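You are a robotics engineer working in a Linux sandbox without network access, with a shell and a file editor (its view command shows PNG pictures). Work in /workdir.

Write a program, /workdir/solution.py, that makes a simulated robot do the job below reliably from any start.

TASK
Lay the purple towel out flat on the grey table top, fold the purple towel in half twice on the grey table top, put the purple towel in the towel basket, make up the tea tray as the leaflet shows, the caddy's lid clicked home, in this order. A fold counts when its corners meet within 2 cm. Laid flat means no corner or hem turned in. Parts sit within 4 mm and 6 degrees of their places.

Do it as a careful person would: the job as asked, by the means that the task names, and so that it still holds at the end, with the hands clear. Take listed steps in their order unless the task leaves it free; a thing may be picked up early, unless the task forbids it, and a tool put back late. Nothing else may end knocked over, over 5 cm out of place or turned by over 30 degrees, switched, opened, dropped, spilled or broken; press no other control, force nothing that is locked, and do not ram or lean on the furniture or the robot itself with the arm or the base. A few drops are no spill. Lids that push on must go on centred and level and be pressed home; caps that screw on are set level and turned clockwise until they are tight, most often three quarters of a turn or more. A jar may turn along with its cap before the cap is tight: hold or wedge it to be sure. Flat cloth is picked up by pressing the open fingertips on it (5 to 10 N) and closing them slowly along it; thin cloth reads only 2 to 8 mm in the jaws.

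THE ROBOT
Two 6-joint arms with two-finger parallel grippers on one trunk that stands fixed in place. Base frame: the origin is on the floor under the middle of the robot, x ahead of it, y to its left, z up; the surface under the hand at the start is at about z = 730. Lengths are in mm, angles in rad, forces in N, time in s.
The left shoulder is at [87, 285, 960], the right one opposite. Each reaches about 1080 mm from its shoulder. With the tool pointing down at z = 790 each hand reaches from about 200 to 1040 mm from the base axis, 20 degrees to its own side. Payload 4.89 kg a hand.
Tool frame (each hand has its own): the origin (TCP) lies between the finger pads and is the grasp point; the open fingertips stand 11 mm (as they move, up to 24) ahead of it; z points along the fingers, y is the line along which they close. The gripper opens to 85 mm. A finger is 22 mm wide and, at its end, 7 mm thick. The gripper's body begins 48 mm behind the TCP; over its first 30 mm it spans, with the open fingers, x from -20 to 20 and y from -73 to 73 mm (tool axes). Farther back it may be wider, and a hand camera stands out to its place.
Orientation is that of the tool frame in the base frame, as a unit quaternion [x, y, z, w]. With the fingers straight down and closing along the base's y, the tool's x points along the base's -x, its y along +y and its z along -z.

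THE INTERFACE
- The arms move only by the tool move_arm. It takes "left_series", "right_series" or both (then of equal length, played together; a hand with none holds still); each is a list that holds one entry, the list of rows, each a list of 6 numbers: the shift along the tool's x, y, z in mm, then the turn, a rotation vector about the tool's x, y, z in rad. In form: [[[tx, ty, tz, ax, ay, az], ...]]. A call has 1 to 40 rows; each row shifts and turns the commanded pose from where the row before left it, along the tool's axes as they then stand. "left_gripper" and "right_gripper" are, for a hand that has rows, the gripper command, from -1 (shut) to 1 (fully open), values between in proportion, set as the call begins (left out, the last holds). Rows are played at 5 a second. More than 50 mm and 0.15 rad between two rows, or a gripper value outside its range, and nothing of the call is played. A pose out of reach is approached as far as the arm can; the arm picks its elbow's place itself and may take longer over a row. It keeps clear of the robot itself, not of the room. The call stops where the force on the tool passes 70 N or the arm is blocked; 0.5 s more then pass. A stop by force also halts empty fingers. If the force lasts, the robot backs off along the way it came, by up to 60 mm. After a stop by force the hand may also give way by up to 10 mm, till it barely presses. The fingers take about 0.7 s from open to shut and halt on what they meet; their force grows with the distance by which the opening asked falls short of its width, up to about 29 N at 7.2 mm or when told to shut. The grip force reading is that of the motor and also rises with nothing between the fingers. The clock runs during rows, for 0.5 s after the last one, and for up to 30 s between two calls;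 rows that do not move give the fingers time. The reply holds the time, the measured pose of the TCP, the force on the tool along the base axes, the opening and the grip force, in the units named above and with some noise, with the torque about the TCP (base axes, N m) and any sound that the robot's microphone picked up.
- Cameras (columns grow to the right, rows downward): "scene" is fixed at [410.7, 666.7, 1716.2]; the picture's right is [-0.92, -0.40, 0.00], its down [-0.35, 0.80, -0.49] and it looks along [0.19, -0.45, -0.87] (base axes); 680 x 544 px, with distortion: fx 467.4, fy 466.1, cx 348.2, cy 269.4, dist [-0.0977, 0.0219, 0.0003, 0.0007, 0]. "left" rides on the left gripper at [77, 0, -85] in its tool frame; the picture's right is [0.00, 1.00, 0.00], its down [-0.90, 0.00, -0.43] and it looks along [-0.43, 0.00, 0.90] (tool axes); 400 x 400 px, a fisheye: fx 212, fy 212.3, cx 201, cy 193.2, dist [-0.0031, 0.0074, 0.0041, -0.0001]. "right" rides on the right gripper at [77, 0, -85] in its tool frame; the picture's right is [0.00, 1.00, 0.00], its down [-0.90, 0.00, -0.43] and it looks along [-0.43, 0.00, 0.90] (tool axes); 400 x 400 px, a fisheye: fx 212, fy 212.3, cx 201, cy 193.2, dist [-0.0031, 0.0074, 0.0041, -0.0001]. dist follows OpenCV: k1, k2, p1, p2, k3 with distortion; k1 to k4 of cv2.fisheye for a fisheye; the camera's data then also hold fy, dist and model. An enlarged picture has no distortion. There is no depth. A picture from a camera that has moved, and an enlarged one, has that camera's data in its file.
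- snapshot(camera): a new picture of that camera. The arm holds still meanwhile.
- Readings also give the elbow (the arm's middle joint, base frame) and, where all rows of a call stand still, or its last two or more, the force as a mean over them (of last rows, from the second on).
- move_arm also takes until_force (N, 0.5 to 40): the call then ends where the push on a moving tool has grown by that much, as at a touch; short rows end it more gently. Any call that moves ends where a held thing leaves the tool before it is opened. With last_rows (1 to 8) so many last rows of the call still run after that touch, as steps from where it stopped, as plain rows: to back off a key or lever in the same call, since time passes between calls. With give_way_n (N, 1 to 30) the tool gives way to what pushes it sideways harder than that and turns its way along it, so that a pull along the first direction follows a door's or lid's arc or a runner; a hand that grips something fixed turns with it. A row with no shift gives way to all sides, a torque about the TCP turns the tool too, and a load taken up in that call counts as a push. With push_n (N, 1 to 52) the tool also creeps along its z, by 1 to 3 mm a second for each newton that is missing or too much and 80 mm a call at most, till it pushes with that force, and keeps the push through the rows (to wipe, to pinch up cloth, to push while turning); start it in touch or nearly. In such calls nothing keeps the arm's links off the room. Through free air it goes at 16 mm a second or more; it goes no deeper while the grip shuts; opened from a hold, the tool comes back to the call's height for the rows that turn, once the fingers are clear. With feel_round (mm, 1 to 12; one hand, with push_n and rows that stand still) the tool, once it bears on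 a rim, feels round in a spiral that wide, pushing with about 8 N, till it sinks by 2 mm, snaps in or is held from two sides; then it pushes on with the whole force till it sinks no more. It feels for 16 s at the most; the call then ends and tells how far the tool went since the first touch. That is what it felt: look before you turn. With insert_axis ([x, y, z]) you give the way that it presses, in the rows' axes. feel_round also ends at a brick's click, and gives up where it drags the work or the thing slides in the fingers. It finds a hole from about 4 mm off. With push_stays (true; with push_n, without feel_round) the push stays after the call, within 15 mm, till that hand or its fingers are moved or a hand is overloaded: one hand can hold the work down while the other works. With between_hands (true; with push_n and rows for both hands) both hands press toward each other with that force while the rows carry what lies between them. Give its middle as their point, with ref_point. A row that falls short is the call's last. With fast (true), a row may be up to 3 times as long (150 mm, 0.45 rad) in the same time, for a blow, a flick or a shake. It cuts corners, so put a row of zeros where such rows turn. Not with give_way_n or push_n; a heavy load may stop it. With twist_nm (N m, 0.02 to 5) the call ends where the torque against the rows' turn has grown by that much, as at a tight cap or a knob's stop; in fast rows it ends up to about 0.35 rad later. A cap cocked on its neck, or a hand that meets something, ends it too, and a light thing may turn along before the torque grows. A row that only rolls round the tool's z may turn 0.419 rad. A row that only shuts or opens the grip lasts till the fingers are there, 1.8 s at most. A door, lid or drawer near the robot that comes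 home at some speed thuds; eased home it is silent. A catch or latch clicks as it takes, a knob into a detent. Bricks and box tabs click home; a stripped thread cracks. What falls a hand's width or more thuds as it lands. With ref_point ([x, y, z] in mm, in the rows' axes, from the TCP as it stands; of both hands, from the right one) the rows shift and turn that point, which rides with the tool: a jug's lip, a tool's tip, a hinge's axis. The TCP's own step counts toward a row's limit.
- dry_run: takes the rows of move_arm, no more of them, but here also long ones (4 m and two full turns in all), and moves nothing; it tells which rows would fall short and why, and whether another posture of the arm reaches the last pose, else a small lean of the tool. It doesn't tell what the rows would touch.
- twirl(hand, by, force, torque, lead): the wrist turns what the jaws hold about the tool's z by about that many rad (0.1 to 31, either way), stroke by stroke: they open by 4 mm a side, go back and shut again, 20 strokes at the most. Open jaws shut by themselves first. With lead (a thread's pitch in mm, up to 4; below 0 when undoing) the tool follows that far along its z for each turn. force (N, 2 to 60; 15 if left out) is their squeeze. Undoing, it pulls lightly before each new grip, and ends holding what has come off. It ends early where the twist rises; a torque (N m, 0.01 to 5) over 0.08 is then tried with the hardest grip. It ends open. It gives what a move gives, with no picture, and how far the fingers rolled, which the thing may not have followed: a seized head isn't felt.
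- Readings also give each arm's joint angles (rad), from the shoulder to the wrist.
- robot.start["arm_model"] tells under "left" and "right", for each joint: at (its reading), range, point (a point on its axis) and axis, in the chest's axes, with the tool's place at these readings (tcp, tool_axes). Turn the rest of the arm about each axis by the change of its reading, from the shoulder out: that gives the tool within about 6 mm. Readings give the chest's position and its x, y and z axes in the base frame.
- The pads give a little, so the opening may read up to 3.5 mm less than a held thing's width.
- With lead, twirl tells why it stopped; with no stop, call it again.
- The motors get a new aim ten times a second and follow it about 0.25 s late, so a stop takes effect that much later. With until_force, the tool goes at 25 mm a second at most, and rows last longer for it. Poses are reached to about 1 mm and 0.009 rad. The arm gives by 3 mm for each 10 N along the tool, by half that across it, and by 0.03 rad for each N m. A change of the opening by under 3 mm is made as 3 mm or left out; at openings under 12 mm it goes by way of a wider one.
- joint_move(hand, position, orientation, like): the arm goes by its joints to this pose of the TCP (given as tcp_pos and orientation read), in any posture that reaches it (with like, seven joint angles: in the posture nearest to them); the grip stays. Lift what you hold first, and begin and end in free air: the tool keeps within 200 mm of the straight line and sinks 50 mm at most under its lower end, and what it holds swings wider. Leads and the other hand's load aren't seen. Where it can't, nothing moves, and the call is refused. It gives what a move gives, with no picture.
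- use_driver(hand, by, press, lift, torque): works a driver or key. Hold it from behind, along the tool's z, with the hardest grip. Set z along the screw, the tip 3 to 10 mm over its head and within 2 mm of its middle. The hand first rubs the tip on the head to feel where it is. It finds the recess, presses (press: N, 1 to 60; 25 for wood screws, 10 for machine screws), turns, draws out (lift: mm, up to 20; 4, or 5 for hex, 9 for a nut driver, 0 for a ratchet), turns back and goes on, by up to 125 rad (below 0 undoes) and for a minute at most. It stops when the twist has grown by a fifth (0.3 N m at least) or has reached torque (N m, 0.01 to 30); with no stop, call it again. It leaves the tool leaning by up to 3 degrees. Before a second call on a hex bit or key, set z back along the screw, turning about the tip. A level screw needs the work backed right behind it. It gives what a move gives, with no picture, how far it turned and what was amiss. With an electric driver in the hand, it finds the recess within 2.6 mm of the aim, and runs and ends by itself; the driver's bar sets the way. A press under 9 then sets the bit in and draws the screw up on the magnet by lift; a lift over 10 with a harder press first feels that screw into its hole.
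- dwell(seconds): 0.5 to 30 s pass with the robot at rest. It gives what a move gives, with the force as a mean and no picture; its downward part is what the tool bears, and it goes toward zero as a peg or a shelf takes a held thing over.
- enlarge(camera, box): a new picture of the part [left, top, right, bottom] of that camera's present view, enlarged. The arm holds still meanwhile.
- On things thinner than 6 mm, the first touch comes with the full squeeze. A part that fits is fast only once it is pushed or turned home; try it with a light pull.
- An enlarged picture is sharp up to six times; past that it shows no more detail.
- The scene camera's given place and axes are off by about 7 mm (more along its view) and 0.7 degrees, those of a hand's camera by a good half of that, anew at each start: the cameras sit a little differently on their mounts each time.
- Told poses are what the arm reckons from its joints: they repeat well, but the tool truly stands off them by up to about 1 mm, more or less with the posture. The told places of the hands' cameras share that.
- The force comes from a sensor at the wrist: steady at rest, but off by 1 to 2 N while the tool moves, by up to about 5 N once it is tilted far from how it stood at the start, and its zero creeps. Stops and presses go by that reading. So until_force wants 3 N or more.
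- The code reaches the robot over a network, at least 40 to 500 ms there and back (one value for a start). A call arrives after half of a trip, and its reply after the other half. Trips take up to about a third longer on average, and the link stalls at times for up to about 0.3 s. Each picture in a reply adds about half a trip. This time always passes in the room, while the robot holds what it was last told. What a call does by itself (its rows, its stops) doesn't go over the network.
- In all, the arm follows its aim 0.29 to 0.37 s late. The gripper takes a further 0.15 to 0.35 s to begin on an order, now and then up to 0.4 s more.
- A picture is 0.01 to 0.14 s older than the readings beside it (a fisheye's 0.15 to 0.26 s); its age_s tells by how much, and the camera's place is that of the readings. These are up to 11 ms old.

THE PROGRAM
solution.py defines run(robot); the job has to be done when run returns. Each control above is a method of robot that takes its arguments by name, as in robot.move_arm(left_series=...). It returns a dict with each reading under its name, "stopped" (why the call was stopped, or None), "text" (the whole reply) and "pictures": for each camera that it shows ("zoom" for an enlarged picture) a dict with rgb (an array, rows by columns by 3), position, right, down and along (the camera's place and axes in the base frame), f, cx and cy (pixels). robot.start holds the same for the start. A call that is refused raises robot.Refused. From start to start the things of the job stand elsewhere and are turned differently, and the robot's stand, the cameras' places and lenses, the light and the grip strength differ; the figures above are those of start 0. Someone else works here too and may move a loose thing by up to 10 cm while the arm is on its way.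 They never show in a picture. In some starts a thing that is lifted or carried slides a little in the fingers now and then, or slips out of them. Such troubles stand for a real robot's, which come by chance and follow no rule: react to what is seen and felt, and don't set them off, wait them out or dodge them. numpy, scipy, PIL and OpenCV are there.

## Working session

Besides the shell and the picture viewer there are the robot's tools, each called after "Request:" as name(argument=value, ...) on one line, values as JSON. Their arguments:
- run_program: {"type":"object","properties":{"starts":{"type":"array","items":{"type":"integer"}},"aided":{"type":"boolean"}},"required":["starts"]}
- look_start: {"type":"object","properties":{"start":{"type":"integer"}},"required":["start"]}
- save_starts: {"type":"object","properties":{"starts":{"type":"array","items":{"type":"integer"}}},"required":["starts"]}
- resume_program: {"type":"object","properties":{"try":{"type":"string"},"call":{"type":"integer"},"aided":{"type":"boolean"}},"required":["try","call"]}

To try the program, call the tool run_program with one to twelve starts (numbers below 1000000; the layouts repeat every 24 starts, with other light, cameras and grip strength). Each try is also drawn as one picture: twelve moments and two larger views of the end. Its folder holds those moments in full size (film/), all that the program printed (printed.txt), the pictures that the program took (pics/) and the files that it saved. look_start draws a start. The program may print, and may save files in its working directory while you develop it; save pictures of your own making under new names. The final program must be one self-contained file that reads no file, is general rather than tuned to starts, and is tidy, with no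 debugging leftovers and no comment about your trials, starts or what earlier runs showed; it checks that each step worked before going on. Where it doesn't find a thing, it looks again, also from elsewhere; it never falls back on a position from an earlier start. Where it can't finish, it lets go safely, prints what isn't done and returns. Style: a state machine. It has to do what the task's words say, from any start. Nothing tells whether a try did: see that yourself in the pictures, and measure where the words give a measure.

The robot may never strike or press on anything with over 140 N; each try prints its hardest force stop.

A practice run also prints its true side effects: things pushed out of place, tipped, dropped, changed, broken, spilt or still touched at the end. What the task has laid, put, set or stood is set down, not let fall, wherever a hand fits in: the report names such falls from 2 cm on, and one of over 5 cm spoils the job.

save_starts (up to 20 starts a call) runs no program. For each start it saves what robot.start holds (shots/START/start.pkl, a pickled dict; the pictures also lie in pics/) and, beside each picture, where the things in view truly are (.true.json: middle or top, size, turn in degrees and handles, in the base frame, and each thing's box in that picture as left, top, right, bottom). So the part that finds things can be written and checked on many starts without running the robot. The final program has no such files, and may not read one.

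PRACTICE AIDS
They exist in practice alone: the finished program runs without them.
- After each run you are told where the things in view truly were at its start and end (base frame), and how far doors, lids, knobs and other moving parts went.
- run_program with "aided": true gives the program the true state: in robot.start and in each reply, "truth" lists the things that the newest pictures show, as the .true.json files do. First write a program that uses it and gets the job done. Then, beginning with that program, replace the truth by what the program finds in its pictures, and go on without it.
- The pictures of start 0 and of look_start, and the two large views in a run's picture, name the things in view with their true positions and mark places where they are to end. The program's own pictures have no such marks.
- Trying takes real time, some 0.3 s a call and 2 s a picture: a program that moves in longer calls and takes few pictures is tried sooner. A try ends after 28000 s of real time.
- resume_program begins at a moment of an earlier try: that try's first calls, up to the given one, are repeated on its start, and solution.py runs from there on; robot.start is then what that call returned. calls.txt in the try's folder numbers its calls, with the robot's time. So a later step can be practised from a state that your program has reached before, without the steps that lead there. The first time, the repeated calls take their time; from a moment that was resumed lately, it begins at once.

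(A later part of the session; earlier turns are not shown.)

```bash
cd /workdir && cat src/a3_things.py src/a4_world.py
```

```text
# -------------------------------------------------------------------- things
# Each thing is described in its own frame: the origin is the middle of its foot.

TRAY_HALF = np.array([120.0, 90.0])
TRAY_FLOOR = 8.0
BASKET_HALF = np.array([105.0, 105.0])
TEAPOT_SEAT, CADDY_SEAT, SWEET_SEAT = (-45, 22), (66, 42), (-62, -60)
CUP_SEATS = ((15, -50), (80, -35))
TOWEL_SIDE = 316.0
LEAFLET_WIDTH = 420.0
HANDLE = line((0, -56, 44), (0, -82, 55))
SPOUT = line((-50, 0, 45), (-60, 0, 55), 3)

SHAPES = {
    "teapot": Shape(joined(circle(27.8, 60), circle(31, 60, count=24)),
                    [("clay", ring(31, 39, 52), 0.55), ("dark", ring(0, 22, 60), 0.5)]),
    "strainer": Shape(joined(circle(23.6, 38), circle(31.2, 38)),
                      [("dark", ring(12, 22, 38), 0.15), ("plain", ring(0, 30, 38), 0.85),
                       ("no dark", ring(25.5, 29.5, 38), 0.6), ("no green", ring(0, 22, 38), 0.7)]),
    "teapot lid": Shape(circle(29, 8),
                        [("clay", ring(0, 25, 10), 0.8), ("no clay", ring(34, 40, 8), 0.7)]),
    "caddy": Shape(joined(circle(22.2, 64.5), circle(24.8, 64.5, count=24)),
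                   [("dark", ring(0, 18, 64), 0.8), ("no warm", ring(0, 18, 64), 0.6),
                    ("warm", circle(27.5, 50, count=24)[0], 0.12)]),
    "inner lid": Shape(joined(circle(25, 8), circle(6.3, 17.5, count=24)),
                       [("yellow", ring(0, 4, 16, 8), 0.6), ("plain", ring(12, 22, 8), 0.7)]),
    "outer lid": Shape(circle(28.7, 31),
                       [("warm", ring(0, 25, 31), 0.6), ("copper", ring(0, 26, 31), 0.2),
                        ("no clay", ring(0, 25, 31), 0.6), ("no warm", ring(40, 46, 20), 0.5)]),
    "cup": Shape(joined(circle(24.8, 56), circle(27.5, 56, count=24)),
                 [("green", ring(17, 26, 56), 0.6), ("no warm", circle(27.5, 50, count=24)[0], 0.92)]),
    "sweet": Shape(rectangle((40, 10), 17, spacing=4),
                   [("yellow", line((-36, 0, 17), (-28, 0, 17), 3), 0.6),
                    ("yellow", line((28, 0, 17), (36, 0, 17), 3), 0.6),
                    ("no yellow", line((-16, 0, 17), (16, 0, 17)), 0.7),
                    ("no yellow", rectangle((54, 25), 10, spacing=20)[0], 0.7)],
                   period=180, turn_step=8),
    "tray": Shape(joined(rectangle(TRAY_HALF, 20, spacing=12),
                         dark_ring(29.2, 33.6, 10, TEAPOT_SEAT), dark_ring(29.8, 34.2, 10, CADDY_SEAT),
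                         *[dark_ring(19.2, 23.5, 10, seat) for seat in CUP_SEATS]),
                  [("red", rectangle(TRAY_HALF - 8, 14, spacing=120, corner=25)[0], 0.55),
                   ("red", rectangle(TRAY_HALF - 6, 16, spacing=30)[0], 0.55),
                   ("no red", rectangle(TRAY_HALF + 12, 16, spacing=30)[0], 0.85)],
                  signed=True, least_score=0.2, spacing=8, period=360, turn_step=4),
    "basket": Shape(joined(rectangle(BASKET_HALF, 28, corner=20),
                           rectangle(BASKET_HALF - 4, 28, corner=20)),
                    [("warm", rectangle(BASKET_HALF - 12, 20, spacing=120, corner=15)[0], 0.85),
                     ("yellow", ring(0, 90, 4), 0.5),
                     ("no warm", rectangle(BASKET_HALF + 14, 20, spacing=30)[0], 0.7)],
                    least_score=0.15, spacing=8, period=90, turn_step=4.5),
}


BRACKETS = joined(rectangle((45.3, 14.9), 2, spacing=4), rectangle((41, 10.9), 2, spacing=4) * [[[1]], [[-1]]])
SHAPES.update({
    "large ring": Shape(dark_ring(29.5, 33.9, 2, (0, 0)), [], signed=True),
    "small ring": Shape(dark_ring(19.2, 23.5, 2, (0, 0)), [], signed=True),
    "brackets": Shape(BRACKETS[:, np.abs(BRACKETS[0, :, 0]) > 22], [], signed=True, least_score=0.15),
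})


@dataclass
class Build:
    """A part's bulk as upright discs (x, y, radius, height), and how the fingers hold it."""

    discs: list
    tip_z: float
    width: float


BUILDS = {
    "teapot": Build([(0, 0, 45, 52), (0, 0, 32, 60), (-54, 0, 11, 62),
                     (0, -54, 11, 54), (0, -66, 12, 60), (0, -77, 13, 66)], 45, 22),
    "strainer": Build([(0, 0, 32, 38)], 34, 62),
    "teapot lid": Build([(0, 0, 29, 14), (0, 0, 9, 29)], 19, 15.6),
    "caddy": Build([(0, 0, 29, 64)], 30, 58),
    "inner lid": Build([(0, 0, 25, 8), (0, 0, 7, 18)], 9, 12.9),
    "outer lid": Build([(0, 0, 29, 31)], 15, 56.7),
    "cup": Build([(0, 0, 28, 56)], 36, 55),
    "sweet": Build([(x, 0, 12.5, 17) for x in (-30, -15, 0, 15, 30)], 9, 20),
}


@dataclass
class Step:
    """A step of the leaflet: what goes where on the tray, how high, and into what."""

    kind: str
    seat: tuple
    z: float
    socket: str
    socket_z: float = TRAY_FLOOR


LEAFLET = [
    Step("teapot", TEAPOT_SEAT, TRAY_FLOOR, "large ring"),
    Step("strainer", TEAPOT_SEAT, 32, "teapot"),
    Step("teapot lid", TEAPOT_SEAT, 63, "strainer", 32),
    Step("caddy", CADDY_SEAT, TRAY_FLOOR, "large ring"),
    Step("inner lid", CADDY_SEAT, 66, "caddy"),
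    Step("outer lid", CADDY_SEAT, 58, "inner lid", 66),
    Step("cup", CUP_SEATS[0], TRAY_FLOOR, "small ring"),
    Step("cup", CUP_SEATS[1], TRAY_FLOOR, "small ring"),
    Step("sweet", SWEET_SEAT, TRAY_FLOOR, "brackets"),
]


def teapot_yaw(view, place):
    """The turn at which handle and spout lie on clay, or None."""
    yaws = np.arange(360.0)
    handle, spout = (view.share("clay", np.array([turned(points, yaw) for yaw in yaws]) + place[:3])
                     for points in (HANDLE, SPOUT))
    best = yaws[np.argmax(handle + 0.4 * spout)]
    weights = handle ** 2 * (np.abs(wrap(yaws - best)) < 25)
    if weights.max() < 0.4:
        return None
    return best + np.average(wrap(yaws - best), weights=weights)


def sweet_yaw(view, place):
    """The turn at which the label's first and densest character lies toward -x."""
    across = np.linspace(-5, 5, 9)
    patch = np.concatenate([line((-20, y, 17), (-12, y, 17)) for y in across])
    light = [view.sample(view.tones, turned(patch, yaw) + place[:3]).mean()
             for yaw in (place[3], place[3] + 180)]
    return place[3] + 180 * int(np.argmin(light))


def spot(view, kind, centre, radius, count=1):
    """Where things of a kind stand round a point: a list of (place, score)."""
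    found = []
    for place, score in view.find(SHAPES[kind], centre, radius, count):
        yaw = {"teapot": teapot_yaw, "sweet": sweet_yaw}.get(kind, lambda *_: place[3])(view, place)
        if yaw is not None:
            found.append((np.array([*place[:3], wrap(yaw)]), score))
    return found


def confirm(view, kind, place, span=8.0, turn_span=0.0):
    """The exact place of a thing that is expected close to a place, or None."""
    shape = SHAPES[kind]
    place, score, _ = view.fit(shape, place, span, turn_span)
    for colour, points, least in shape.patches[:1]:
        if view.share(colour, local_point(place, points)) < 0.7 * least:
            return None
    return place if score > shape.least_score else None


def towel_outline(view, centre, z, tray):
    """The outline of the largest purple patch and whether all of it is in view."""
    axis = ticks(330, 1.5)
    points = at_height(np.stack(np.meshgrid(axis, axis), -1) + centre[:2], z)
    purple = (view.sample(view.mask("purple"), points) > 0.5) & (box_gap(points, tray, tray[3], TRAY_HALF) > 0)
    purple = cv2.morphologyEx(purple.astype(np.uint8), cv2.MORPH_CLOSE, np.ones((5, 5), np.uint8))
    contours, _ = cv2.findContours(purple, cv2.RETR_EXTERNAL, cv2.CHAIN_APPROX_NONE)
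    contour = max(contours, key=cv2.contourArea, default=None)
    if contour is None or cv2.contourArea(contour) * 1.5 ** 2 < 60 ** 2:
        return None, False
    outline = points[contour[:, 0, 1], contour[:, 0, 0]]
    return outline[:, :2], bool(view.shows(outline, 4).all())


def area(outline):
    return cv2.contourArea(outline.astype(np.float32))


def depth_inside(outline, points):
    """How far points lie inside an outline; negative outside."""
    contour = outline.astype(np.float32)
    return np.array([cv2.pointPolygonTest(contour, (float(x), float(y)), True) for x, y in points])


# --------------------------------------------------------------------- world

@dataclass(eq=False)
class Part:
    kind: str
    place: np.ndarray
    step: Step = None

    def discs(self):
        discs = np.array(BUILDS[self.kind].discs, float)
        discs[:, :2] = turned(discs[:, :2], self.place[3]) + self.place[:2]
        discs[:, 3] += self.place[2]
        return discs


def wall_discs(place, half, height):
    points = local_point(place, rectangle(half - 1.5, height, spacing=6, corner=0)[0])
    return np.insert(points, 2, 3.5, axis=1)


class World:
    """Where everything was last seen."""

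    def __init__(self):
        self.front = self.left = self.right = None
        self.leaflet = self.tray = self.basket = self.towel = None
        self.parts = []

    def loose_parts(self):
        return [part for part in self.parts if part.step is None]

    def seat(self, step):
        return np.array([*local_point(self.tray, (*step.seat, step.z)), self.tray[3]])

    def towel_discs(self):
        if self.towel is None:
            return np.zeros((0, 4))
        low, high = self.towel.min(0), self.towel.max(0)
        grid = np.mgrid[low[0]:high[0]:20, low[1]:high[1]:20].reshape(2, -1).T
        inside = grid[depth_inside(self.towel, grid) > 4]
        return np.array([(x, y, 14, TABLE_Z + 45) for x, y in inside]).reshape(-1, 4)

    def discs(self, without=None):
        """Everything on the table as upright discs (x, y, radius, top)."""
        return np.concatenate([wall_discs(self.tray, TRAY_HALF, 20),
                               wall_discs(self.basket, BASKET_HALF, 28), self.towel_discs(),
                               *[part.discs() for part in self.parts if part is not without]])

    def clearance(self, discs, pose, width):
        """The gripper's least gap to the discs, the table and the leaflet; height counts triple."""
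        points = pose[:3] + gripper_points(width) @ tool_axes(pose).T
        discs = discs[np.linalg.norm(discs[:, :2] - pose[:2], axis=1) < 260]
        beside = np.linalg.norm(points[:, None, :2] - discs[:, :2], axis=-1) - discs[:, 2]
        gap = np.maximum(beside, 3 * (points[:, None, 2] - discs[:, 3])).min(initial=99)
        return min(gap, 3 * (points[:, 2].min() - TABLE_Z), self.leaflet_gap(points).min(),
                   points[:, 1].min() - self.right + 30)

    def leaflet_gap(self, points):
        """How far points are before or beside the leaflet, which leans back."""
        x, y, z = turned(points - self.leaflet[:3], -self.leaflet[3]).T
        return np.maximum(0.45 * z - x - 4, np.abs(y) - LEAFLET_WIDTH / 2 - 12)

    def room(self, discs, spots):
        """How much bare table there is round each spot."""
        gaps = (np.linalg.norm(spots[:, None, :2] - discs[:, :2], axis=-1) - discs[:, 2]).min(1)
        x, y = spots[:, 0], spots[:, 1]
        return np.min([gaps, box_gap(spots, self.tray, self.tray[3], TRAY_HALF),
                       box_gap(spots, self.basket, self.basket[3], BASKET_HALF),
                       x - self.front + 18, self.leaflet_gap(at_height(spots, TABLE_Z)),
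                       self.left - y + 18, y - self.right + 18], 0)
```

```bash
cd /workdir && cat src/b_rig.py
```

```text
# -------------------------------------------------------------------- robot

class Arm:
    """What one arm can reach without changing its posture."""

    ROLL_LIMIT = 166.0

    def __init__(self, side, start):
        model = start["arm_model"][side]
        point, axis = np.array(model["point"]), np.array(model["axis"])
        across = axis[1]

        def in_plane(vector):
            return np.linalg.norm(vector - across * (vector @ across))

        self.base = point[0] + start["chest position"]
        self.offset = (point[5] - point[0]) @ across
        self.span = in_plane(point[3] - point[1]) + in_plane(point[4] - point[3])
        self.wrist_link = abs((point[6] - point[5]) @ axis[5])
        self.hand_length = abs((model["tcp"] - point[5]) @ axis[6])
        self.right_limit = -520.0

    def posture(self, pose):
        """The forearm's far end, the normal of the arm's plane and the wrist's roll."""
        axes = tool_axes(pose)
        wrist = pose[:3] - self.hand_length * axes[:, 2] - self.base
        sine = np.clip(self.offset / np.hypot(*wrist[:2]), -1, 1)
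        across = at_height(heading(bearing(wrist) - np.degrees(np.arcsin(sine)) + 90), 0.0)
        outward = unit(np.cross(axes[:, 2], across))
        roll = np.degrees(np.arctan2(-axes[:, 1] @ outward, -axes[:, 0] @ outward))
        return wrist - self.wrist_link * outward - self.offset * across, across, roll

    def reaches(self, pose, spare=10.0):
        forearm, across, roll = self.posture(pose)
        return bool(178 < np.linalg.norm(forearm) < self.span - spare
                    and abs(roll) < self.ROLL_LIMIT
                    and abs(tool_axes(pose)[:, 2] @ across) < 0.85
                    and self.base[1] + forearm[1] > self.right_limit)

    def unwound(self, pose):
        """The same pose, its yaw counted the way the wrist gets there."""
        _, across, roll = self.posture(pose)
        natural = bearing(across) - 90 + roll
        pose = np.array(pose, float)
        pose[3] = natural + wrap(pose[3] - natural)
        return pose


class Rig:
    """Moves, grips and pictures, in poses of the base frame."""

    SAFE_Z = 885.0
    VIEW_BIAS = 5.0

    def __init__(self, robot):
        self.robot = robot
        self.reading = robot.start
        self.arms = {side: Arm(side, robot.start) for side in SIDES}
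        self.lenses = {side: robot.start["pictures"][side] for side in SIDES}
        self.mounts = {side: np.zeros(6) for side in SIDES}
        self.greys = {side: None for side in SIDES}
        self.rest_poses = {"left": np.array([370.0, 520, 1020, 0, 0, 0]),
                           "right": np.array([370.0, -380, 1020, 0, 0, 0])}
        self.camera_axes = {side: tool_axes(self.pose(side)).T @ View(self.lenses[side]).axes
                            for side in SIDES}

    def pose(self, side):
        axes = Rotation.from_quat(self.reading[side + "_orientation"]).as_matrix()
        return self.arms[side].unwound(pose_from(self.reading[side + "_tcp_pos"], axes))

    def width(self, side):
        return self.reading[side + "_grip_width"]

    def force(self, side):
        return np.array(self.reading[side + "_contact_force"])

    def move(self, paths, speed=220.0, grip=None, wait=0, **options):
        """Lead each hand through its poses, in step. True if a touch ended the move."""
        tracks = {side: [self.pose(side)] for side in paths}
        for goals in zip(*paths.values()):
            legs = {side: self.arms[side].unwound(goal) - tracks[side][-1]
                    for side, goal in zip(paths, goals)}
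            count = max(max(np.linalg.norm(leg[:3]) * 5 / speed,
                            (abs(leg[3]) + np.linalg.norm(leg[4:])) / 8, 1)
                        for leg in legs.values())
            count = int(np.ceil(count))
            for side, leg in legs.items():
                origin = tracks[side][-1]
                tracks[side] += [origin + leg * (i + 1) / count for i in range(count)]
        series = {side: self._rows(track) + [[0.0] * 6] * wait for side, track in tracks.items()}
        for first in range(0, len(next(iter(series.values()))), 40):
            call = dict(options)
            for side, rows in series.items():
                call[side + "_series"] = [rows[first:first + 40]]
                if grip is not None:
                    call[side + "_gripper"] = float(np.clip(2 * grip / FULL_OPEN - 1, -1, 1))
            self.reading = self.robot.move_arm(**call)
            stopped = self.reading["stopped"]
            if stopped and "until_force" in options and "as was asked" in stopped:
                return True
            if stopped:
                raise Trouble(stopped)
        for side, track in tracks.items():
            if "push_n" not in options and np.linalg.norm(self.pose(side)[:3] - track[-1][:3]) > 25:
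                raise Trouble(f"the {side} hand fell short of its goal")
        return False

    @staticmethod
    def _rows(track):
        rows = []
        for here, there in zip(track, track[1:]):
            axes = tool_axes(here)
            turn = Rotation.from_matrix(axes.T @ tool_axes(there)).as_rotvec()
            rows.append([float(v) for v in (*(axes.T @ (there[:3] - here[:3])), *turn)])
        return rows

    def go(self, side, *poses, **options):
        return self.move({side: list(poses)}, **options)

    def grip(self, sides, width, wait=3, **options):
        self.move({side: [] for side in sides}, grip=width, wait=wait, **options)

    def settle(self, side, pose):
        """Take out what is left between the hand and a pose close by."""
        for _ in range(2):
            error = self.pose(side) - self.arms[side].unwound(pose)
            if np.linalg.norm(error[:3]) < 0.35 and np.abs(error[3:]).max() < 0.25:
                break
            self.go(side, pose, wait=1)

    def travel(self, goals, **options):
        """Take empty hands to poses, passing over everything on the table."""
        paths = {}
        for side, goal in goals.items():
            here = self.pose(side)
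            paths[side] = [with_height(here, max(here[2], self.SAFE_Z)),
                           with_height(goal, max(goal[2], self.SAFE_Z)), goal]
        self.move(paths, **options)

    def rest(self, *sides):
        away = {side: self.rest_poses[side] for side in sides
                if np.linalg.norm(self.pose(side)[:3] - self.rest_poses[side][:3]) > 30}
        if away:
            self.travel(away)

    def make_way(self, side, *poses):
        """Send the other hand to its rest if it is near where this one is going."""
        other = self.pose(OTHER[side])
        sign = 1 if side == "left" else -1
        if min(sign * (pose[1] - other[1]) for pose in (self.pose(side), *poses)) < 420:
            self.rest(OTHER[side])

    def view_pose(self, side, target, height, offset=(0.0, 0.0)):
        """A pose whose camera looks on a point from as nearly above as the arm allows."""
        arm = self.arms[side]
        inward = np.sign(self.rest_poses[side][1] * 0.5 - target[1])
        steps = [(back, aside) for back in range(0, 440, 30) for aside in range(0, 330, 40)]
        for back, aside in sorted(steps, key=lambda step: np.hypot(*step)):
            aside *= inward
            camera = np.array([target[0] - back + offset[0], target[1] + aside + offset[1],
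                               TABLE_Z + height])
            lean, roll = np.degrees(np.arctan2(target[:2] - camera[:2], height))
            pose = np.array([*camera, 0, lean - self.VIEW_BIAS, roll / 2])
            pose = shifted(pose, -tool_axes(pose) @ CAMERA_ON_TOOL)
            if arm.reaches(pose):
                return pose
        raise Trouble("no place to look from")

    def picture(self, side, target, radius):
        """An enlarged picture of what lies within a radius of a point."""
        pose = self.pose(side)
        axes = tool_axes(pose)
        lens = View(self.lenses[side])
        lens.position, lens.axes = pose[:3] + axes @ CAMERA_ON_TOOL, axes @ self.camera_axes[side]
        middle = lens.project(target)
        size = lens.rgb.shape[0]
        half = lens.focal[0] * np.arctan(radius / np.linalg.norm(target - lens.position))
        half = int(np.clip(half, size / 12, size / 3))
        left, top = (int(v) for v in np.clip(middle - half, 0, size - 2 * half))
        reply = self.robot.enlarge(camera=side, box=[left, top, left + 2 * half, top + 2 * half])
        return self.view(side, reply["pictures"]["zoom"])

    def view(self, side, picture):
        return View(picture, self.mounts[side], self.greys[side])

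    def nearer(self, point):
        return min(SIDES, key=lambda side: distance(self.arms[side].base, point))

    def look(self, side, target, radius, height, offset=(0.0, 0.0)):
        target = at_height(target, TABLE_Z + 15)
        pose = self.view_pose(side, target, height, offset)
        self.make_way(side, pose)
        self.travel({side: pose}, grip=FULL_OPEN, wait=2)
        return self.picture(side, target, radius)
```

```bash
cd /workdir && cat src/c_survey.py src/d_plan.py
```

```text
# -------------------------------------------------------------------- survey

class Surveyor:
    """Finds the table and the things on it with the hands' cameras."""

    ROUND_KINDS = ("cup", "caddy", "outer lid", "teapot lid", "strainer", "inner lid")

    def __init__(self, rig, world):
        self.rig, self.world = rig, world
        self.calibrated = set()

    def find_table(self):
        """Learn the table's grey and find its front and left edges; the rest follows from its size."""
        for side, y in (("right", -180), ("left", 320)):
            self.rig.greys[side] = None
            self.rig.greys[side] = self.rig.look(side, np.array([760, y]), 190, 420).grey
        for target in ((540, 660), (540, 520), (540, 800), (640, 660), (440, 660)):
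            view = self.rig.look("left", np.array(target), 230, 430)
            across = ticks(230, 1.0)
            front = self._edge(view, [line((x, target[1] - 200, TABLE_Z), (x, target[1] - 90, TABLE_Z), 20)
                                      for x in target[0] + across], np.array([1, 0, 0]))
            if front is None:
                continue
            left = self._edge(view, [line((front[0] + 20, y, TABLE_Z), (front[0] + 150, y, TABLE_Z), 20)
                                     for y in target[1] + across], np.array([0, -1, 0]))
            if left is not None:
                self.world.front, self.world.left = front[0] + TABLE_MARGIN, left[1] - TABLE_MARGIN
                self.world.right = left[1] - TABLE_LENGTH + TABLE_MARGIN
                self.rig.arms["right"].right_limit = self.world.right + 30
                return
        raise Trouble("the table's corner was not found")

    @staticmethod
    def _edge(view, lines, inward):
        lines = np.array(lines)
        bare = [view.share("plain", lines + inward * depth) * view.share("no dark", lines + inward * depth)
                for depth in (4, 9, -4, -9)]
        scores = view.edge_strength(lines, inward, 1.5).mean(-1) * (np.mean(bare[:2], 0) - np.mean(bare[2:], 0))
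        return lines[scores.argmax(), 0] if scores.max() > 0.15 else None

    def sweep(self, nudge):
        """Pictures of the whole table, as (hand, picture, target)."""
        world, shots = self.world, []
        for column, y in enumerate(np.linspace(world.left - 140, world.right + 140, 5)):
            side = "left" if y > 0 else "right"
            for depth in (130, 400)[::1 if column % 2 == 0 else -1]:
                target = np.array([world.front + depth, y, TABLE_Z])
                view = self.rig.look(side, target, 215, 420 - abs(nudge), (0, nudge))
                shots.append((side, view.picture, target))
        return shots

    def find_leaflet(self, shots):
        """The middle and turn of the standing leaflet's foot: a long, bright edge at the back."""
        world, found = self.world, []
        views = [self.rig.view(side, picture) for side, picture, _ in shots]
        grid = at_height(np.stack(np.meshgrid(ticks(110, 2), ticks(600, 6), indexing="ij"), -1), TABLE_Z)
        for yaw in ticks(10, 1):
            points = turned(grid, yaw) + [world.front + 510, (world.left + world.right) / 2, 0]
            edges = sum(view.edge_strength(points, turned((1, 0, 0), yaw), 3, True) for view in views)
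            edges = edges / np.maximum(sum(view.shows(points) for view in views), 1)
            scores = cv2.blur(edges, (int(LEAFLET_WIDTH / 6), 1), borderType=cv2.BORDER_CONSTANT)
            found.append((scores.max(), *points.reshape(-1, 3)[scores.argmax()], yaw))
        score, *place = max(found)
        NOTE("leaflet", score, np.array(place))
        return np.array(place) if score > 0.2 else None

    def candidates(self, shots, kinds, z=TABLE_Z):
        """Every likely sighting on the table as (score, kind, place), best first."""
        world, found = self.world, []
        for side, picture, target in shots:
            view = self.rig.view(side, picture)
            for kind in kinds:
                for place, score in spot(view, kind, at_height(target, z), 250, 2):
                    if 0 < place[0] - world.front < 570 and world.right < place[1] < world.left:
                        found.append((score, kind, place))
        return sorted(found, key=lambda sighting: -sighting[0])

    def calibrate(self, side, sightings):
        """Learn how a camera sits on its hand by seeing one part from several sides."""
        arm = self.rig.arms[side]
        stations = [(0, 0, 0, 875), (90, 40, -60, 875), (150, 20, 50, 875), (-90, 0, 0, 875), (-60, 30, 0, 1040)]

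        def poses(place):
            found = []
            for yaw, x, y, z in stations:
                choices = (np.array([*(place[:2] + turned((x + dx, y + dy), yaw)), z, yaw, 0, 0])
                           for dx, dy in ((0, 0), (0, 70), (0, -70), (70, 0), (70, 70), (70, -70)))
                found += [pose for pose in choices if arm.reaches(pose)][:1]
            return found

        ranked = sorted((sighting for sighting in sightings if sighting[0] > 0.45),
                        key=lambda sighting: -len(poses(sighting[2])))
        for _, kind, place in ranked[:3]:
            seen = []
            for pose in poses(place):
                self.rig.make_way(side, pose)
                self.rig.travel({side: pose}, wait=3)
                middle = place[:3] + UP * SHAPES[kind].outline[0, :, 2].mean()
                view = View(self.rig.picture(side, middle, 60).picture)
                fitted, score, depth = view.fit(SHAPES[kind], place, 20, depth_span=12)
                if score > 0.25:
                    point = at_height(fitted, middle[2])
                    seen.append((view, point + unit(point - view.position) * depth))
            if len(seen) >= 3:
                mount, misfit = self._solve_mount(seen, middle[2])
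                if misfit < 3:
                    self.rig.mounts[side] = mount
                    self.calibrated.add(side)
                    return
        raise Trouble(f"the {side} camera could not be calibrated")

    @staticmethod
    def _solve_mount(seen, z):
        def misfits(unknowns):
            mount, point = unknowns[:6], at_height(unknowns[6:], z)
            parts = [mount[:3] / 4.0, mount[3:] / 0.45]
            for view, sighted in seen:
                measured = (sighted - view.position) @ view.axes
                expected = ((point - view.position) @ view.axes - mount[:3]) @ rotation(np.radians(mount[3:]))
                far = np.linalg.norm(expected)
                parts += [(unit(measured) * far - expected) / 0.4, [(np.linalg.norm(measured) / far - 1) / 0.012]]
            return np.concatenate(parts)

        result = least_squares(misfits, [0] * 6 + list(seen[0][1][:2]), loss="soft_l1")
        return result.x[:6], np.abs(result.fun[6:]).max()

    def survey(self):
        """Find the tray, the basket, the towel and all loose parts. Gives the kinds not found."""
        world, shots = self.world, []
        if world.front is None:
            self.find_table()
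        for nudge in (0, 90):
            shots += self.sweep(nudge)
            for side in set(SIDES) - self.calibrated:
                self.calibrate(side, self.candidates(shots, self.ROUND_KINDS))
            missing = self._read(shots)
            if not missing:
                break
        if {"leaflet", "tray", "basket"} & set(missing):
            raise Trouble("not found: " + ", ".join(missing))
        return missing

    def _read(self, shots):
        world = self.world
        world.leaflet = self.find_leaflet(shots)
        if world.leaflet is None:
            return ["leaflet"]
        for kind in ("tray", "basket"):
            sightings = self.candidates(shots, [kind])
            if not sightings:
                return [kind]
            setattr(world, kind, sightings[0][2])
        outlines = [towel_outline(self.rig.view(side, picture), target, TABLE_Z + 8, world.tray)[0]
                    for side, picture, target in shots]
        world.towel = max((outline for outline in outlines if outline is not None), key=area, default=None)
        world.parts = [part for part in world.parts if part.step is not None]
        wanted = [step.kind for step in LEAFLET if all(part.step is not step for part in world.parts)]
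        for z, on_tray in ((TABLE_Z, False), (TABLE_Z + TRAY_FLOOR, True)):
            for score, kind, place in self.candidates(shots, set(wanted), z):
                if (kind in wanted and score > (0.5 if on_tray else 0.36)
                        and (box_gap(place, world.tray, world.tray[3], TRAY_HALF) < 0) == on_tray
                        and all(distance(place, part.place) > 36 for part in world.parts)):
                    world.parts.append(Part(kind, place))
                    wanted.remove(kind)
        return wanted + ["towel"] * (world.towel is None)

    def measure(self, kind):
        """A close look at the tray or the basket."""
        place = getattr(self.world, kind)
        view = self.rig.look(self.rig.nearer(place), place, 170, 310)
        found = confirm(view, kind, place, 12, 3)
        if found is None:
            raise Trouble(f"the {kind} is not where it was")
        setattr(self.world, kind, found)
        return view


# ------------------------------------------------------------------ planning

LIFT = 115.0


@dataclass
class Grasp:
    """A way to hold a part: the tool's pose with the part at the origin."""

    pose: np.ndarray
    steady: bool
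    cost: float = 0.0

    def at(self, place):
        return carried(self.pose, np.zeros(4), place)


@dataclass
class Move:
    part: Part
    side: str
    grasp: Grasp
    target: np.ndarray


def grasps(kind):
    """All ways to hold a kind of part. Only steady ones are exact enough for the tray."""
    build, found = BUILDS[kind], []
    if kind == "teapot":
        # Leaning along the handle, the fingertips prop the belly and the pot stays level.
        for lean, roll, flip in product((42, 25, 0, -25), (0, 20, -20, 35, -35), (1, -1)):
            pose = np.array([0, -62, build.tip_z + 1, 90 * flip, lean * flip, roll])
            steady = lean == 42 and roll == 0
            found.append(Grasp(backed_off(pose, tips_ahead(build.width) - 19), steady, 42 - lean + abs(roll) * 1.5))
        return found
    yaws = (0, 180, 20, -20, 160, 200, 35, -35, 145, 215) if kind == "sweet" else range(0, 360, 15)
    for yaw, lean in product(yaws, (0, 15, -15, 25, -25, 35, -35, 45, -45)):
        # The low corner of a leaning fingertip takes the place of its middle.
        sine = np.sin(np.radians(lean))
        tip = at_height(heading(yaw) * 6 * np.sign(lean), build.tip_z + 11 * abs(sine))
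        askew = abs(wrap(yaw, 180)) if kind == "sweet" else 0
        for offset in ((-22, 0) if kind == "sweet" and not askew else (0,)):
            steady = not lean and (kind != "sweet" or offset < 0)
            found.append(Grasp(tip_pose(tip + [offset, 0, 0], build.width, yaw, lean), steady,
                               abs(lean) + 1.5 * askew + 5 * (offset < 0)))
    return found


def openings(kind):
    """How wide the jaws open to take a part and to let go of it."""
    width = BUILDS[kind].width
    return min(width + {"teapot": 26, "sweet": 36}.get(kind, 22), FULL_OPEN), width + (7 if kind == "sweet" else 11)


class Planner:
    """Chooses the hand, the grasp and the spot for moving a part."""

    def __init__(self, rig, world):
        self.rig, self.world = rig, world

    def _cost(self, side, pose, width, discs, picking):
        """What a pose costs, or None if it is out of reach or too tight."""
        arm = self.rig.arms[side]
        above = [shifted(pose, UP * LIFT)] + [backed_off(pose, LIFT)] * picking
        if not all(arm.reaches(each) for each in (pose, *above)):
            return None
        approach = (0, 25, 60) if picking and pose[4:].any() else (0,)
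        gap = min(self.world.clearance(discs, backed_off(pose, back), width) for back in approach)
        return None if gap < 3 + 2 * picking else 0.08 * abs(arm.posture(pose)[2]) - 1.5 * min(gap, 18)

    def picks(self, part, place, discs, steady_only):
        """The ways to take a part from a place as (cost, hand, grasp), cheapest first."""
        found = []
        for side, grasp in product(SIDES, grasps(part.kind)):
            if grasp.steady or not steady_only:
                cost = self._cost(side, grasp.at(place), openings(part.kind)[0], discs, True)
                if cost is not None:
                    found.append((cost + grasp.cost, side, grasp))
        return sorted(found, key=lambda pick: pick[0])

    def _best_move(self, part, picks, target, discs):
        """The cheapest pick that can also put the part on a target; round parts may turn."""
        round_part = part.kind not in ("teapot", "sweet")
        moves, tried = [], set()
        for pick_cost, side, grasp in picks:
            if round_part and (side, grasp.pose[4]) in tried:
                continue
            tried.add((side, grasp.pose[4]))
            for yaw in np.arange(0, 360, 10) if round_part else [target[3]]:
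                place = np.array([*target[:3], yaw])
                cost = self._cost(side, grasp.at(place), openings(part.kind)[1], discs, False)
                if cost is not None:
                    turn = abs(wrap(yaw - part.place[3]))
                    moves.append((pick_cost + cost + 0.02 * turn, Move(part, side, grasp, place)))
            if moves and (round_part or len(moves) > 3):
                break
        return min(moves, key=lambda move: move[0], default=(0, None))[1]

    def to_seat(self, part, seat, start=None):
        discs = self.world.discs(without=part)
        return self._best_move(part, self.picks(part, part.place if start is None else start, discs, True), seat, discs)

    def to_spot(self, part, keep_out=None, seat=None):
        """A move to bare table, outside a region; if a seat is given, to where it is one move away."""
        world = self.world
        discs = world.discs(without=part)
        picks = self.picks(part, part.place, discs, False)
        grid = np.mgrid[world.front:world.front + 500:20, world.right:world.left:20]
        spots = grid.reshape(2, -1).T
        radius = {"teapot": 92, "sweet": 42}.get(part.kind, 30)
        room = world.room(discs, spots) - radius
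        usable = room > (12 if part.kind == "teapot" else 30)
        if keep_out is not None:
            usable &= keep_out(spots) > radius
        tray_arm = self.rig.arms[self.rig.nearer(world.tray)]
        stretch = np.linalg.norm(spots - tray_arm.base[:2], axis=1)
        costs = (np.linalg.norm(spots - part.place[:2], axis=1) * 0.3 - 2 * np.minimum(room, 48)
                 + 250 * (stretch > 880) + np.maximum(stretch - 780, 0))
        turns = sorted(range(-180, 180, 20), key=abs) if part.kind in ("teapot", "sweet") else [0]
        reach = {side: self.rig.arms[side].base[:2] for _, side, _ in picks}
        tried = []
        for spot_ in spots[usable][np.argsort(costs[usable])]:
            if (all(distance(spot_, base) > 1050 for base in reach.values())
                    or any(distance(spot_, other) < 35 for other in tried)):
                continue
            tried.append(spot_)
            for turn in turns:
                target = np.array([*spot_, TABLE_Z, part.place[3] + turn])
                move = self._best_move(part, picks[:40], target, discs)
                if move and (seat is None or self.to_seat(part, seat, move.target)):
                    return move
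            if len(tried) > 80:
                break
        return None
```

```bash
cd /workdir && cat src/e_parts.py src/f_towel.py
```

```text
# --------------------------------------------------------------------- parts

class Mover:
    """Takes parts from one place to another."""

    def __init__(self, rig, world):
        self.rig, self.world = rig, world
        self.holding = None

    def pick(self, move):
        rig, part, side = self.rig, move.part, move.side
        build = BUILDS[part.kind]
        hover = backed_off(move.grasp.at(part.place), LIFT)
        rig.make_way(side, hover)
        rig.travel({side: hover}, grip=openings(part.kind)[0], wait=3)
        view = rig.picture(side, part.place[:3] + UP * 25, 110 if part.kind == "teapot" else 70)
        found = [place for place, _ in spot(view, part.kind, part.place, 16)]
        if not found and part.place[2] > TABLE_Z + 1:
            found = [place for place in [confirm(view, part.kind, part.place)] if place is not None]
        if not found:
            raise Trouble(f"the {part.kind} is not where it was")
        if SHAPES[part.kind].period == 0 and part.kind != "teapot":
            found[0][3] = part.place[3]
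        turn = abs(wrap(found[0][3] - part.place[3]))
        part.place = found[0]
        if turn > 12:
            raise Replan(f"the {part.kind} is turned otherwise than was thought")
        pose = move.grasp.at(part.place)
        rig.go(side, backed_off(pose, 55))
        if rig.go(side, pose, until_force=6):
            rig.go(side, backed_off(rig.pose(side), 50))
            raise Trouble(f"the fingers met something on the way to the {part.kind}")
        rig.settle(side, pose)
        rig.grip([side], 0, wait=5)
        if abs(rig.width(side) - build.width) > 4.5:
            raise Trouble(f"the {part.kind} is not properly between the fingers")
        self.holding = move
        rig.go(side, shifted(pose, UP * 25), speed=60)
        rig.go(side, with_height(pose, self.carry_height(move)))

    def carry_height(self, move):
        """The tool's height at which the part passes over all that is on the way."""
        discs = self.world.discs(without=move.part)
        near = segment_gap(discs, move.part.place, move.target) < discs[:, 2] + 170
        foot = discs[near, 3].max(initial=TABLE_Z + 64) + 16
        swing = 36 * (move.part.kind == "teapot" and not move.grasp.steady)
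        return max(foot, move.target[2] + 45) + swing + move.grasp.pose[2]

    def carry(self, move):
        """Bring the part to where the camera sees past it onto its target."""
        pose = with_height(move.grasp.at(move.target), self.carry_height(move))
        aside = at_height(heading(pose[3]), 0.0)
        peek = next((each for each in (shifted(pose, aside * shift) for shift in (55, 30))
                     if not pose[4] and self.rig.arms[move.side].reaches(each)), pose)
        self.rig.make_way(move.side, peek)
        self.rig.go(move.side, peek, speed=170, wait=3)
        if abs(self.rig.width(move.side) - BUILDS[move.part.kind].width) > 7:
            self.holding = None
            raise Trouble(f"the {move.part.kind} has slipped out")

    def hold_now(self, move):
        """The grasp as it is by now: a part may have slid in the fingers."""
        side, kind = move.side, move.part.kind
        pose = self.rig.pose(side)
        expected = carried(np.zeros(6), move.grasp.pose, pose)[:4]
        middle = expected[:3] + UP * SHAPES[kind].outline[0, :, 2].mean()
        view = self.rig.picture(side, middle, 55)
        place, score, depth = view.fit(SHAPES[kind], expected, 10, 4 * (kind == "sweet"), 8)
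        place[:3] += unit(middle - view.position) * depth
        NOTE("in hand", kind, turned(place[:3] - expected[:3], -pose[3]), place[3] - expected[3], depth, score)
        if score < 0.2 or np.linalg.norm(place[:3] - expected[:3]) < 3:
            return move.grasp
        return Grasp(carried(pose, place, np.zeros(4)), True)

    def touch_down(self, side, pose, start=22.0):
        """Lower a part from above a pose until it touches. Gives how far above the pose that was."""
        rig = self.rig
        rig.go(side, shifted(pose, UP * start), speed=120)
        rig.settle(side, shifted(pose, UP * start))
        if not rig.go(side, shifted(pose, -UP * 8), speed=14, until_force=4):
            raise Trouble("the part found nothing to stand on")
        return rig.pose(side)[2] - pose[2]

    def release(self, move, place):
        rig, side = self.rig, move.side
        rig.grip([side], openings(move.part.kind)[1], wait=4)
        self.holding = None
        move.part.place = np.array(place)
        rig.go(side, shifted(rig.pose(side), UP * 30), speed=80)
        rig.go(side, with_height(rig.pose(side), rig.SAFE_Z))

    def park(self, move):
        """Set a part on a bare spot of the table."""
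        rig, side = self.rig, move.side
        self.pick(move)
        self.carry(move)
        view = rig.picture(side, move.target[:3], 80)
        if view.share("plain", move.target[:3] + ring(0, 34, 0, 60)) < 0.6:
            raise Trouble("the spot for a part is no longer free")
        self.set_down(move, move.target)

    def set_down(self, move, place):
        pose = move.grasp.at(place)
        self.rig.go(move.side, with_height(pose, self.rig.pose(move.side)[2]))
        early = self.touch_down(move.side, pose, 55 if move.part.kind == "teapot" else 22)
        NOTE("set down", move.part.kind, early)
        self.release(move, place)

    def put_back(self):
        """After trouble, set a part that is still held back where it came from."""
        move = self.holding
        if move and self.rig.width(move.side) > BUILDS[move.part.kind].width - 7:
            here = self.rig.pose(move.side)
            self.rig.go(move.side, with_height(here, max(here[2], self.carry_height(move))), speed=80)
            self.set_down(move, move.part.place)
        self.holding = None

    def seat(self, move, step):
        """Set a part into its place on the tray."""
        rig, side = self.rig, move.side
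        self.pick(move)
        self.carry(move)
        grasp = self.hold_now(move)
        socket = np.array([*move.target[:2], TABLE_Z + step.socket_z, self.world.tray[3]])
        view = rig.picture(side, socket[:3] + UP * SHAPES[step.socket].outline[0, :, 2].mean(), 65)
        socket = confirm(view, step.socket, socket)
        if socket is None:
            raise Trouble(f"the place for the {step.kind} is not where it was")
        NOTE("socket", step.socket, socket[:2] - move.target[:2])
        place = np.array([*socket[:2], *move.target[2:]])
        pose = grasp.at(place)
        if step.kind == "sweet":
            # The teapot's handle overhangs this place: come down beside it and slide under.
            beside = shifted(pose, turned((0, -20, 17), place[3]))
            rig.go(side, with_height(beside, rig.pose(side)[2]))
            if rig.go(side, beside, shifted(pose, UP * 17), until_force=4):
                raise Trouble("the sweet met something on its way under the handle")
            early = self.touch_down(side, pose, 17)
        else:
            rig.go(side, with_height(pose, rig.pose(side)[2]))
            early = self.touch_down(side, pose, 42 if step.kind == "strainer" else 24)
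        NOTE("seated", step.kind, early)
        if step.kind == "outer lid":
            rig.grip([side], 0, wait=6, push_n=25)
            NOTE("pressed", rig.pose(side)[2] - pose[2], "snap" in rig.reading["text"])
        self.release(move, place)

    def slide_tray(self, shift):
        """Pull the empty tray sideways by its wall."""
        rig, world = self.rig, self.world
        side = rig.nearer(world.tray)
        quarter = max(range(4), key=lambda each: heading(world.tray[3] + 90 * each)[1] * shift)
        outward = world.tray[3] + 90 * quarter
        wall = at_height(world.tray[:2] + heading(outward) * (TRAY_HALF[quarter % 2] - 2), TABLE_Z + 13.5)
        pose = tip_pose(wall, 4, wrap(outward - 90, 180))
        rig.make_way(side, pose)
        rig.travel({side: shifted(pose, UP * 40)}, grip=22)
        if rig.go(side, pose, until_force=6):
            raise Trouble("the fingers met something on the way to the tray's wall")
        rig.grip([side], 0, wait=5)
        if not 1 < rig.width(side) < 9:
            raise Trouble("the tray's wall is not between the fingers")
        rig.go(side, shifted(pose, (0, shift, 1)), speed=50)
        rig.grip([side], 22)
        rig.go(side, shifted(rig.pose(side), UP * 40))
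        world.tray = world.tray + [0, shift, 0, 0]


# --------------------------------------------------------------------- towel

def heap_tips(outline):
    """The outline's points that stand out most, as (sharpness, point, outward direction)."""
    low = outline.min(0) - 70
    mask = np.zeros((outline.max(0) - low + 70).astype(int)[::-1], np.float32)
    cv2.fillPoly(mask, [np.round(outline - low).astype(np.int32)], 1.0)

    def cloth_round(radius):
        offsets = ring(0, radius, 0, 150)[:, :2]
        x, y = np.moveaxis(np.round(outline[:, None] + offsets - low).astype(int), -1, 0)
        return mask[y, x], offsets

    near, offsets = cloth_round(30)
    sharpness = 1 - near.mean(1) - cloth_round(65)[0].mean(1)
    tips = []
    for index in np.argsort(-sharpness):
        if sharpness[index] > 0.1 and all(distance(outline[index], tip[1]) > 45 for tip in tips):
            tips.append((sharpness[index], outline[index], -unit(near[index] @ offsets)))
    return tips[:6]


def rectangle_corners(outline):
    """The corners of a four-sided outline, from near left round by near right; None if one is missing."""
    centre, _, angle = cv2.minAreaRect(outline.astype(np.float32))
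    angle = wrap(angle, 90)
    corners = []
    for signs in np.array([(-1, 1), (-1, -1), (1, -1), (1, 1)]):
        points = turned(outline - centre, -angle) * signs
        inward = points[points.sum(1).argmax()] - points
        hems = [points[(np.abs(inward[:, axis]) < 12) & (np.abs(inward[:, 1 - axis] - 22) < 14), axis]
                for axis in (0, 1)]
        if min(map(len, hems)) < 10:
            return None
        corners.append(centre + turned([np.median(hem) for hem in hems] * signs, angle))
    return np.array(corners)


def disorder(view, corners, z):
    """How much of the pattern inside a rectangle runs askew, in its worst quarter."""
    u, v = np.meshgrid(*[np.linspace(0.06, 0.94, 96)] * 2)
    points = np.stack([(1 - u) * (1 - v), u * (1 - v), u * v, (1 - u) * v], -1) @ corners
    light = cv2.GaussianBlur(view.sample(view.tones[..., 1], at_height(points, TABLE_Z + z)), (0, 0), 1.3)
    along, across = np.gradient(light)
    tensor = cv2.GaussianBlur(np.dstack([along * across, along ** 2 + across ** 2]), (0, 0), 2)
    tensor[..., 0] = 2 * np.abs(tensor[..., 0])
    quarters = cv2.resize(tensor, (2, 2), interpolation=cv2.INTER_AREA)
    return float((quarters[..., 0] / quarters[..., 1]).max())


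def side_lengths(corners):
    """The lengths of the near, right, far and left side."""
    return np.linalg.norm(corners - np.roll(corners, -1, 0), axis=1)


def corner_axes(corners):
    """The directions away from the robot and to the left, along a rectangle's sides."""
    left = unit(corners[0] - corners[1] + corners[3] - corners[2]
                + turned(corners[3] - corners[0] + corners[2] - corners[1], 90))
    return turned(left, -90), left


class Towel:
    """Spreads, folds and stows the towel."""

    NEAR_HEM = 34.0
    HANDS_APART = 248.0

    def __init__(self, rig, world):
        self.rig, self.world = rig, world
        self.zone = None
        self.holders = []

    def look(self, centre, z, side=None):
        """The towel's outline, from a picture that shows all of it."""
        rig, world = self.rig, self.world
        for radius, height in ((225, 430), (260, 490), (260, 490)):
            view = rig.look(side or rig.nearer(centre), centre, radius, height)
            outline, whole = towel_outline(view, centre, TABLE_Z + z, world.tray)
            if outline is None:
                break
            world.towel = outline
            if whole:
                KEEP(view, outline)
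                return outline
            centre = (outline.min(0) + outline.max(0)) / 2
        raise Trouble("the towel is not where it was")

    def middle(self):
        return (self.world.towel.min(0) + self.world.towel.max(0)) / 2

    def flat_corners(self, outline):
        """The corners of the towel if it lies flat with nothing turned in, else None."""
        corners = rectangle_corners(outline)
        if corners is None:
            return None
        NOTE("flat?", side_lengths(corners), depth_inside(outline, corners), area(outline) / TOWEL_SIDE ** 2)
        flat = (np.abs(side_lengths(corners) - TOWEL_SIDE).max() < 16
                and depth_inside(outline, corners).min() > -13
                and area(outline) > 0.95 * TOWEL_SIDE ** 2)
        return corners if flat else None

    def pinch(self, poses, width, stages, start=4.0):
        """Press open fingertips on the cloth at poses and close them along it."""
        rig = self.rig
        rig.travel({side: shifted(pose, UP * 70) for side, pose in poses.items()}, grip=width)
        rig.move({side: [shifted(pose, UP * start)] for side, pose in poses.items()}, speed=120)
        rig.grip(poses, width, wait=4 + int(start / 3), push_n=7)
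        self.holders = sorted({*self.holders, *poses})
        for stage in stages:
            rig.grip(poses, stage, push_n=7)
        self.check_hold()

    def check_hold(self):
        if any(self.rig.width(side) < 1.5 for side in self.holders):
            raise Trouble("the towel is not between the fingers")

    def pinch_hem(self, side, point, outward, width, inset, thickness, stages):
        """Pinch all layers at a hem: the outer finger slides on the table, the inner one stays."""
        rig = self.rig
        yaw = wrap(bearing(outward) - 90, 180)
        sign = np.sign(heading(yaw + 90) @ outward)

        def pose(opening):
            tilt = np.arcsin(min(0.35, thickness / (opening + 7)))
            middle = point - outward * (inset + (width - max(opening, 8)) / 2)
            tip = at_height(middle, TABLE_Z + (opening / 2 + 7) * np.sin(tilt))
            return tip_pose(tip, opening, yaw, 0, -sign * np.degrees(tilt))

        if not self.holders:
            rig.make_way(side, pose(width))
        rig.travel({side: shifted(pose(width), UP * 70)}, grip=width)
        rig.go(side, shifted(pose(width), UP * 4), speed=120)
        rig.grip([side], width, wait=4, push_n=8)
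        self.holders = sorted({*self.holders, side})
        for before, after in zip((width, *stages), stages):
            step = (pose(after) - pose(before)) * [1, 1, 0, 1, 1, 1]
            rig.go(side, rig.pose(side) + step, speed=max(np.linalg.norm(step[:2]) * 1.7, 1), grip=after, wait=1, push_n=8)
        self.check_hold()

    def let_go(self, width=30):
        rig = self.rig
        rig.grip(self.holders, width)
        sides, self.holders = self.holders, []
        rig.move({side: [shifted(rig.pose(side), UP * 80)] for side in sides}, speed=120)

    def tip_grips(self, outline):
        """Poses for one or both hands on the tips that most likely are neighbouring corners."""
        rig, world = self.rig, self.world
        world.towel = None
        discs = world.discs()
        world.towel = outline
        options = {side: [] for side in SIDES}
        for (sharpness, point, outward), side in product(heap_tips(outline), SIDES):
            yaw = bearing(outward) + (-90 if side == "left" else 90)
            pose = tip_pose(at_height(point - outward * 26, TABLE_Z + 6), 46, wrap(yaw))
            if rig.arms[side].reaches(pose) and abs(pose[3]) < 135 and world.clearance(discs, pose, 46) > 3:
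                options[side].append((sharpness, pose))
        pairs = [(a + b + distance(left, right) / 1500, left, right)
                 for (a, left), (b, right) in product(options["left"], options["right"])
                 if left[1] - right[1] > 130 and distance(left, right) < TOWEL_SIDE - 15]
        if pairs:
            return dict(zip(SIDES, max(pairs, key=lambda pair: pair[0])[1:]))
        singles = [(sharpness, side, pose) for side in SIDES for sharpness, pose in options[side]]
        if not singles:
            raise Trouble("no corner of the towel can be reached")
        _, side, pose = max(singles, key=lambda single: single[0])
        return {side: pose}

    def held_at(self, x, z):
        """Paths' poses for the holding hands, side by side over the folding place."""
        apart = self.HANDS_APART / 2
        return {side: np.array([x, self.zone[1] + (apart if side == "left" else -apart), z, 0, 0, 0])
                for side in self.holders}

    def lead(self, stations, **options):
        poses = [self.held_at(self.world.front + depth, z) for depth, z in stations]
        self.rig.move({side: [each[side] for each in poses] for side in self.holders}, **options)

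    def spread(self, outline):
        """Lift the towel by two corners and draw it onto the table over the front edge."""
        rig = self.rig
        grips = self.tip_grips(outline)
        rig.rest(*set(SIDES) - set(grips))
        self.pinch(grips, 46, (25, 12, 0), start=16)
        rig.move({side: [shifted(rig.pose(side), UP * 40)] for side in grips}, speed=80)
        middle = np.mean(list(grips.values()), 0)
        apart = min(distance(*grips.values()), self.HANDS_APART) / 2 if len(grips) == 2 else 0
        rig.move({side: [np.array([middle[0] - 40, middle[1] + (apart if side == "left" else -apart), 1120, 0, 0, 0])]
                  for side in grips}, speed=140)
        self.check_hold()
        self.lay_out()

    def lay_out(self):
        self.lead([(-40, 1120), (-40, 950)], speed=200, wait=2)
        self.lead([(62, 860), (162, 800), (self.NEAR_HEM + 270, 775), (self.NEAR_HEM + 270, 760)], speed=125)
        self.let_go()

    def fold_first(self, corners):
        """Both hands bring the far corners onto the near ones."""
        away, left = corner_axes(corners)
        starts, ends = {}, {}
        for side, far, near, sign in (("left", 3, 0, 1), ("right", 2, 1, -1)):
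            inward = -left * sign * 18
            starts[side] = tip_pose(at_height(corners[far] + inward - away * 14, TABLE_Z + 6), 40, bearing(away) - 90 * sign)
            ends[side] = corners[near] + inward + away * TUNE("f1", 48) + left * TUNE("skew", 6)
        self.pinch(starts, 40, (0,))
        arc = np.linspace(0, np.pi, 12)[1:]
        self.rig.move({side: [np.array([*(start[:2] + (ends[side] - start[:2]) * (1 - np.cos(angle)) / 2),
                                        760 + 8 * angle / np.pi + 95 * np.sin(angle), *start[3:]]) for angle in arc]
                       for side, start in starts.items()})
        self.check_hold()
        self.let_go()

    def fold_second(self, corners):
        """Both hands, one behind the other, bring the right end of the strip onto the left one."""
        rig = self.rig
        away, left = corner_axes(corners)
        self.pinch_hem("right", corners[1] + away * 20, -left, 44, 14, 8, (28, 16, 0))
        rig.go("right", tip_pose(at_height(corners[1] + away * 20 + left * 32, TABLE_Z + 12), 0, bearing(away), 25))
        self.pinch_hem("left", corners[2] - away * 22, -left, 44, 14, 8, (28, 16, 0))
        paths = {}
        for side, start, end, inward, lean in (("right", 1, 0, 20, 25), ("left", 2, 3, -22, 0)):
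            start, end = corners[start] + away * inward + left * 32, corners[end] + away * inward - left * TUNE("f2", 48)
            paths[side] = [tip_pose(at_height(start + (end - start) * (1 - np.cos(angle)) / 2,
                                              TABLE_Z + 12 + TUNE("z2", 14) * angle / np.pi + TUNE("h2", 100) * np.sin(angle)),
                                    0, bearing(away), lean) for angle in np.linspace(0, np.pi, 12)[1:]]
        rig.move(paths)
        self.check_hold()
        self.let_go()
```

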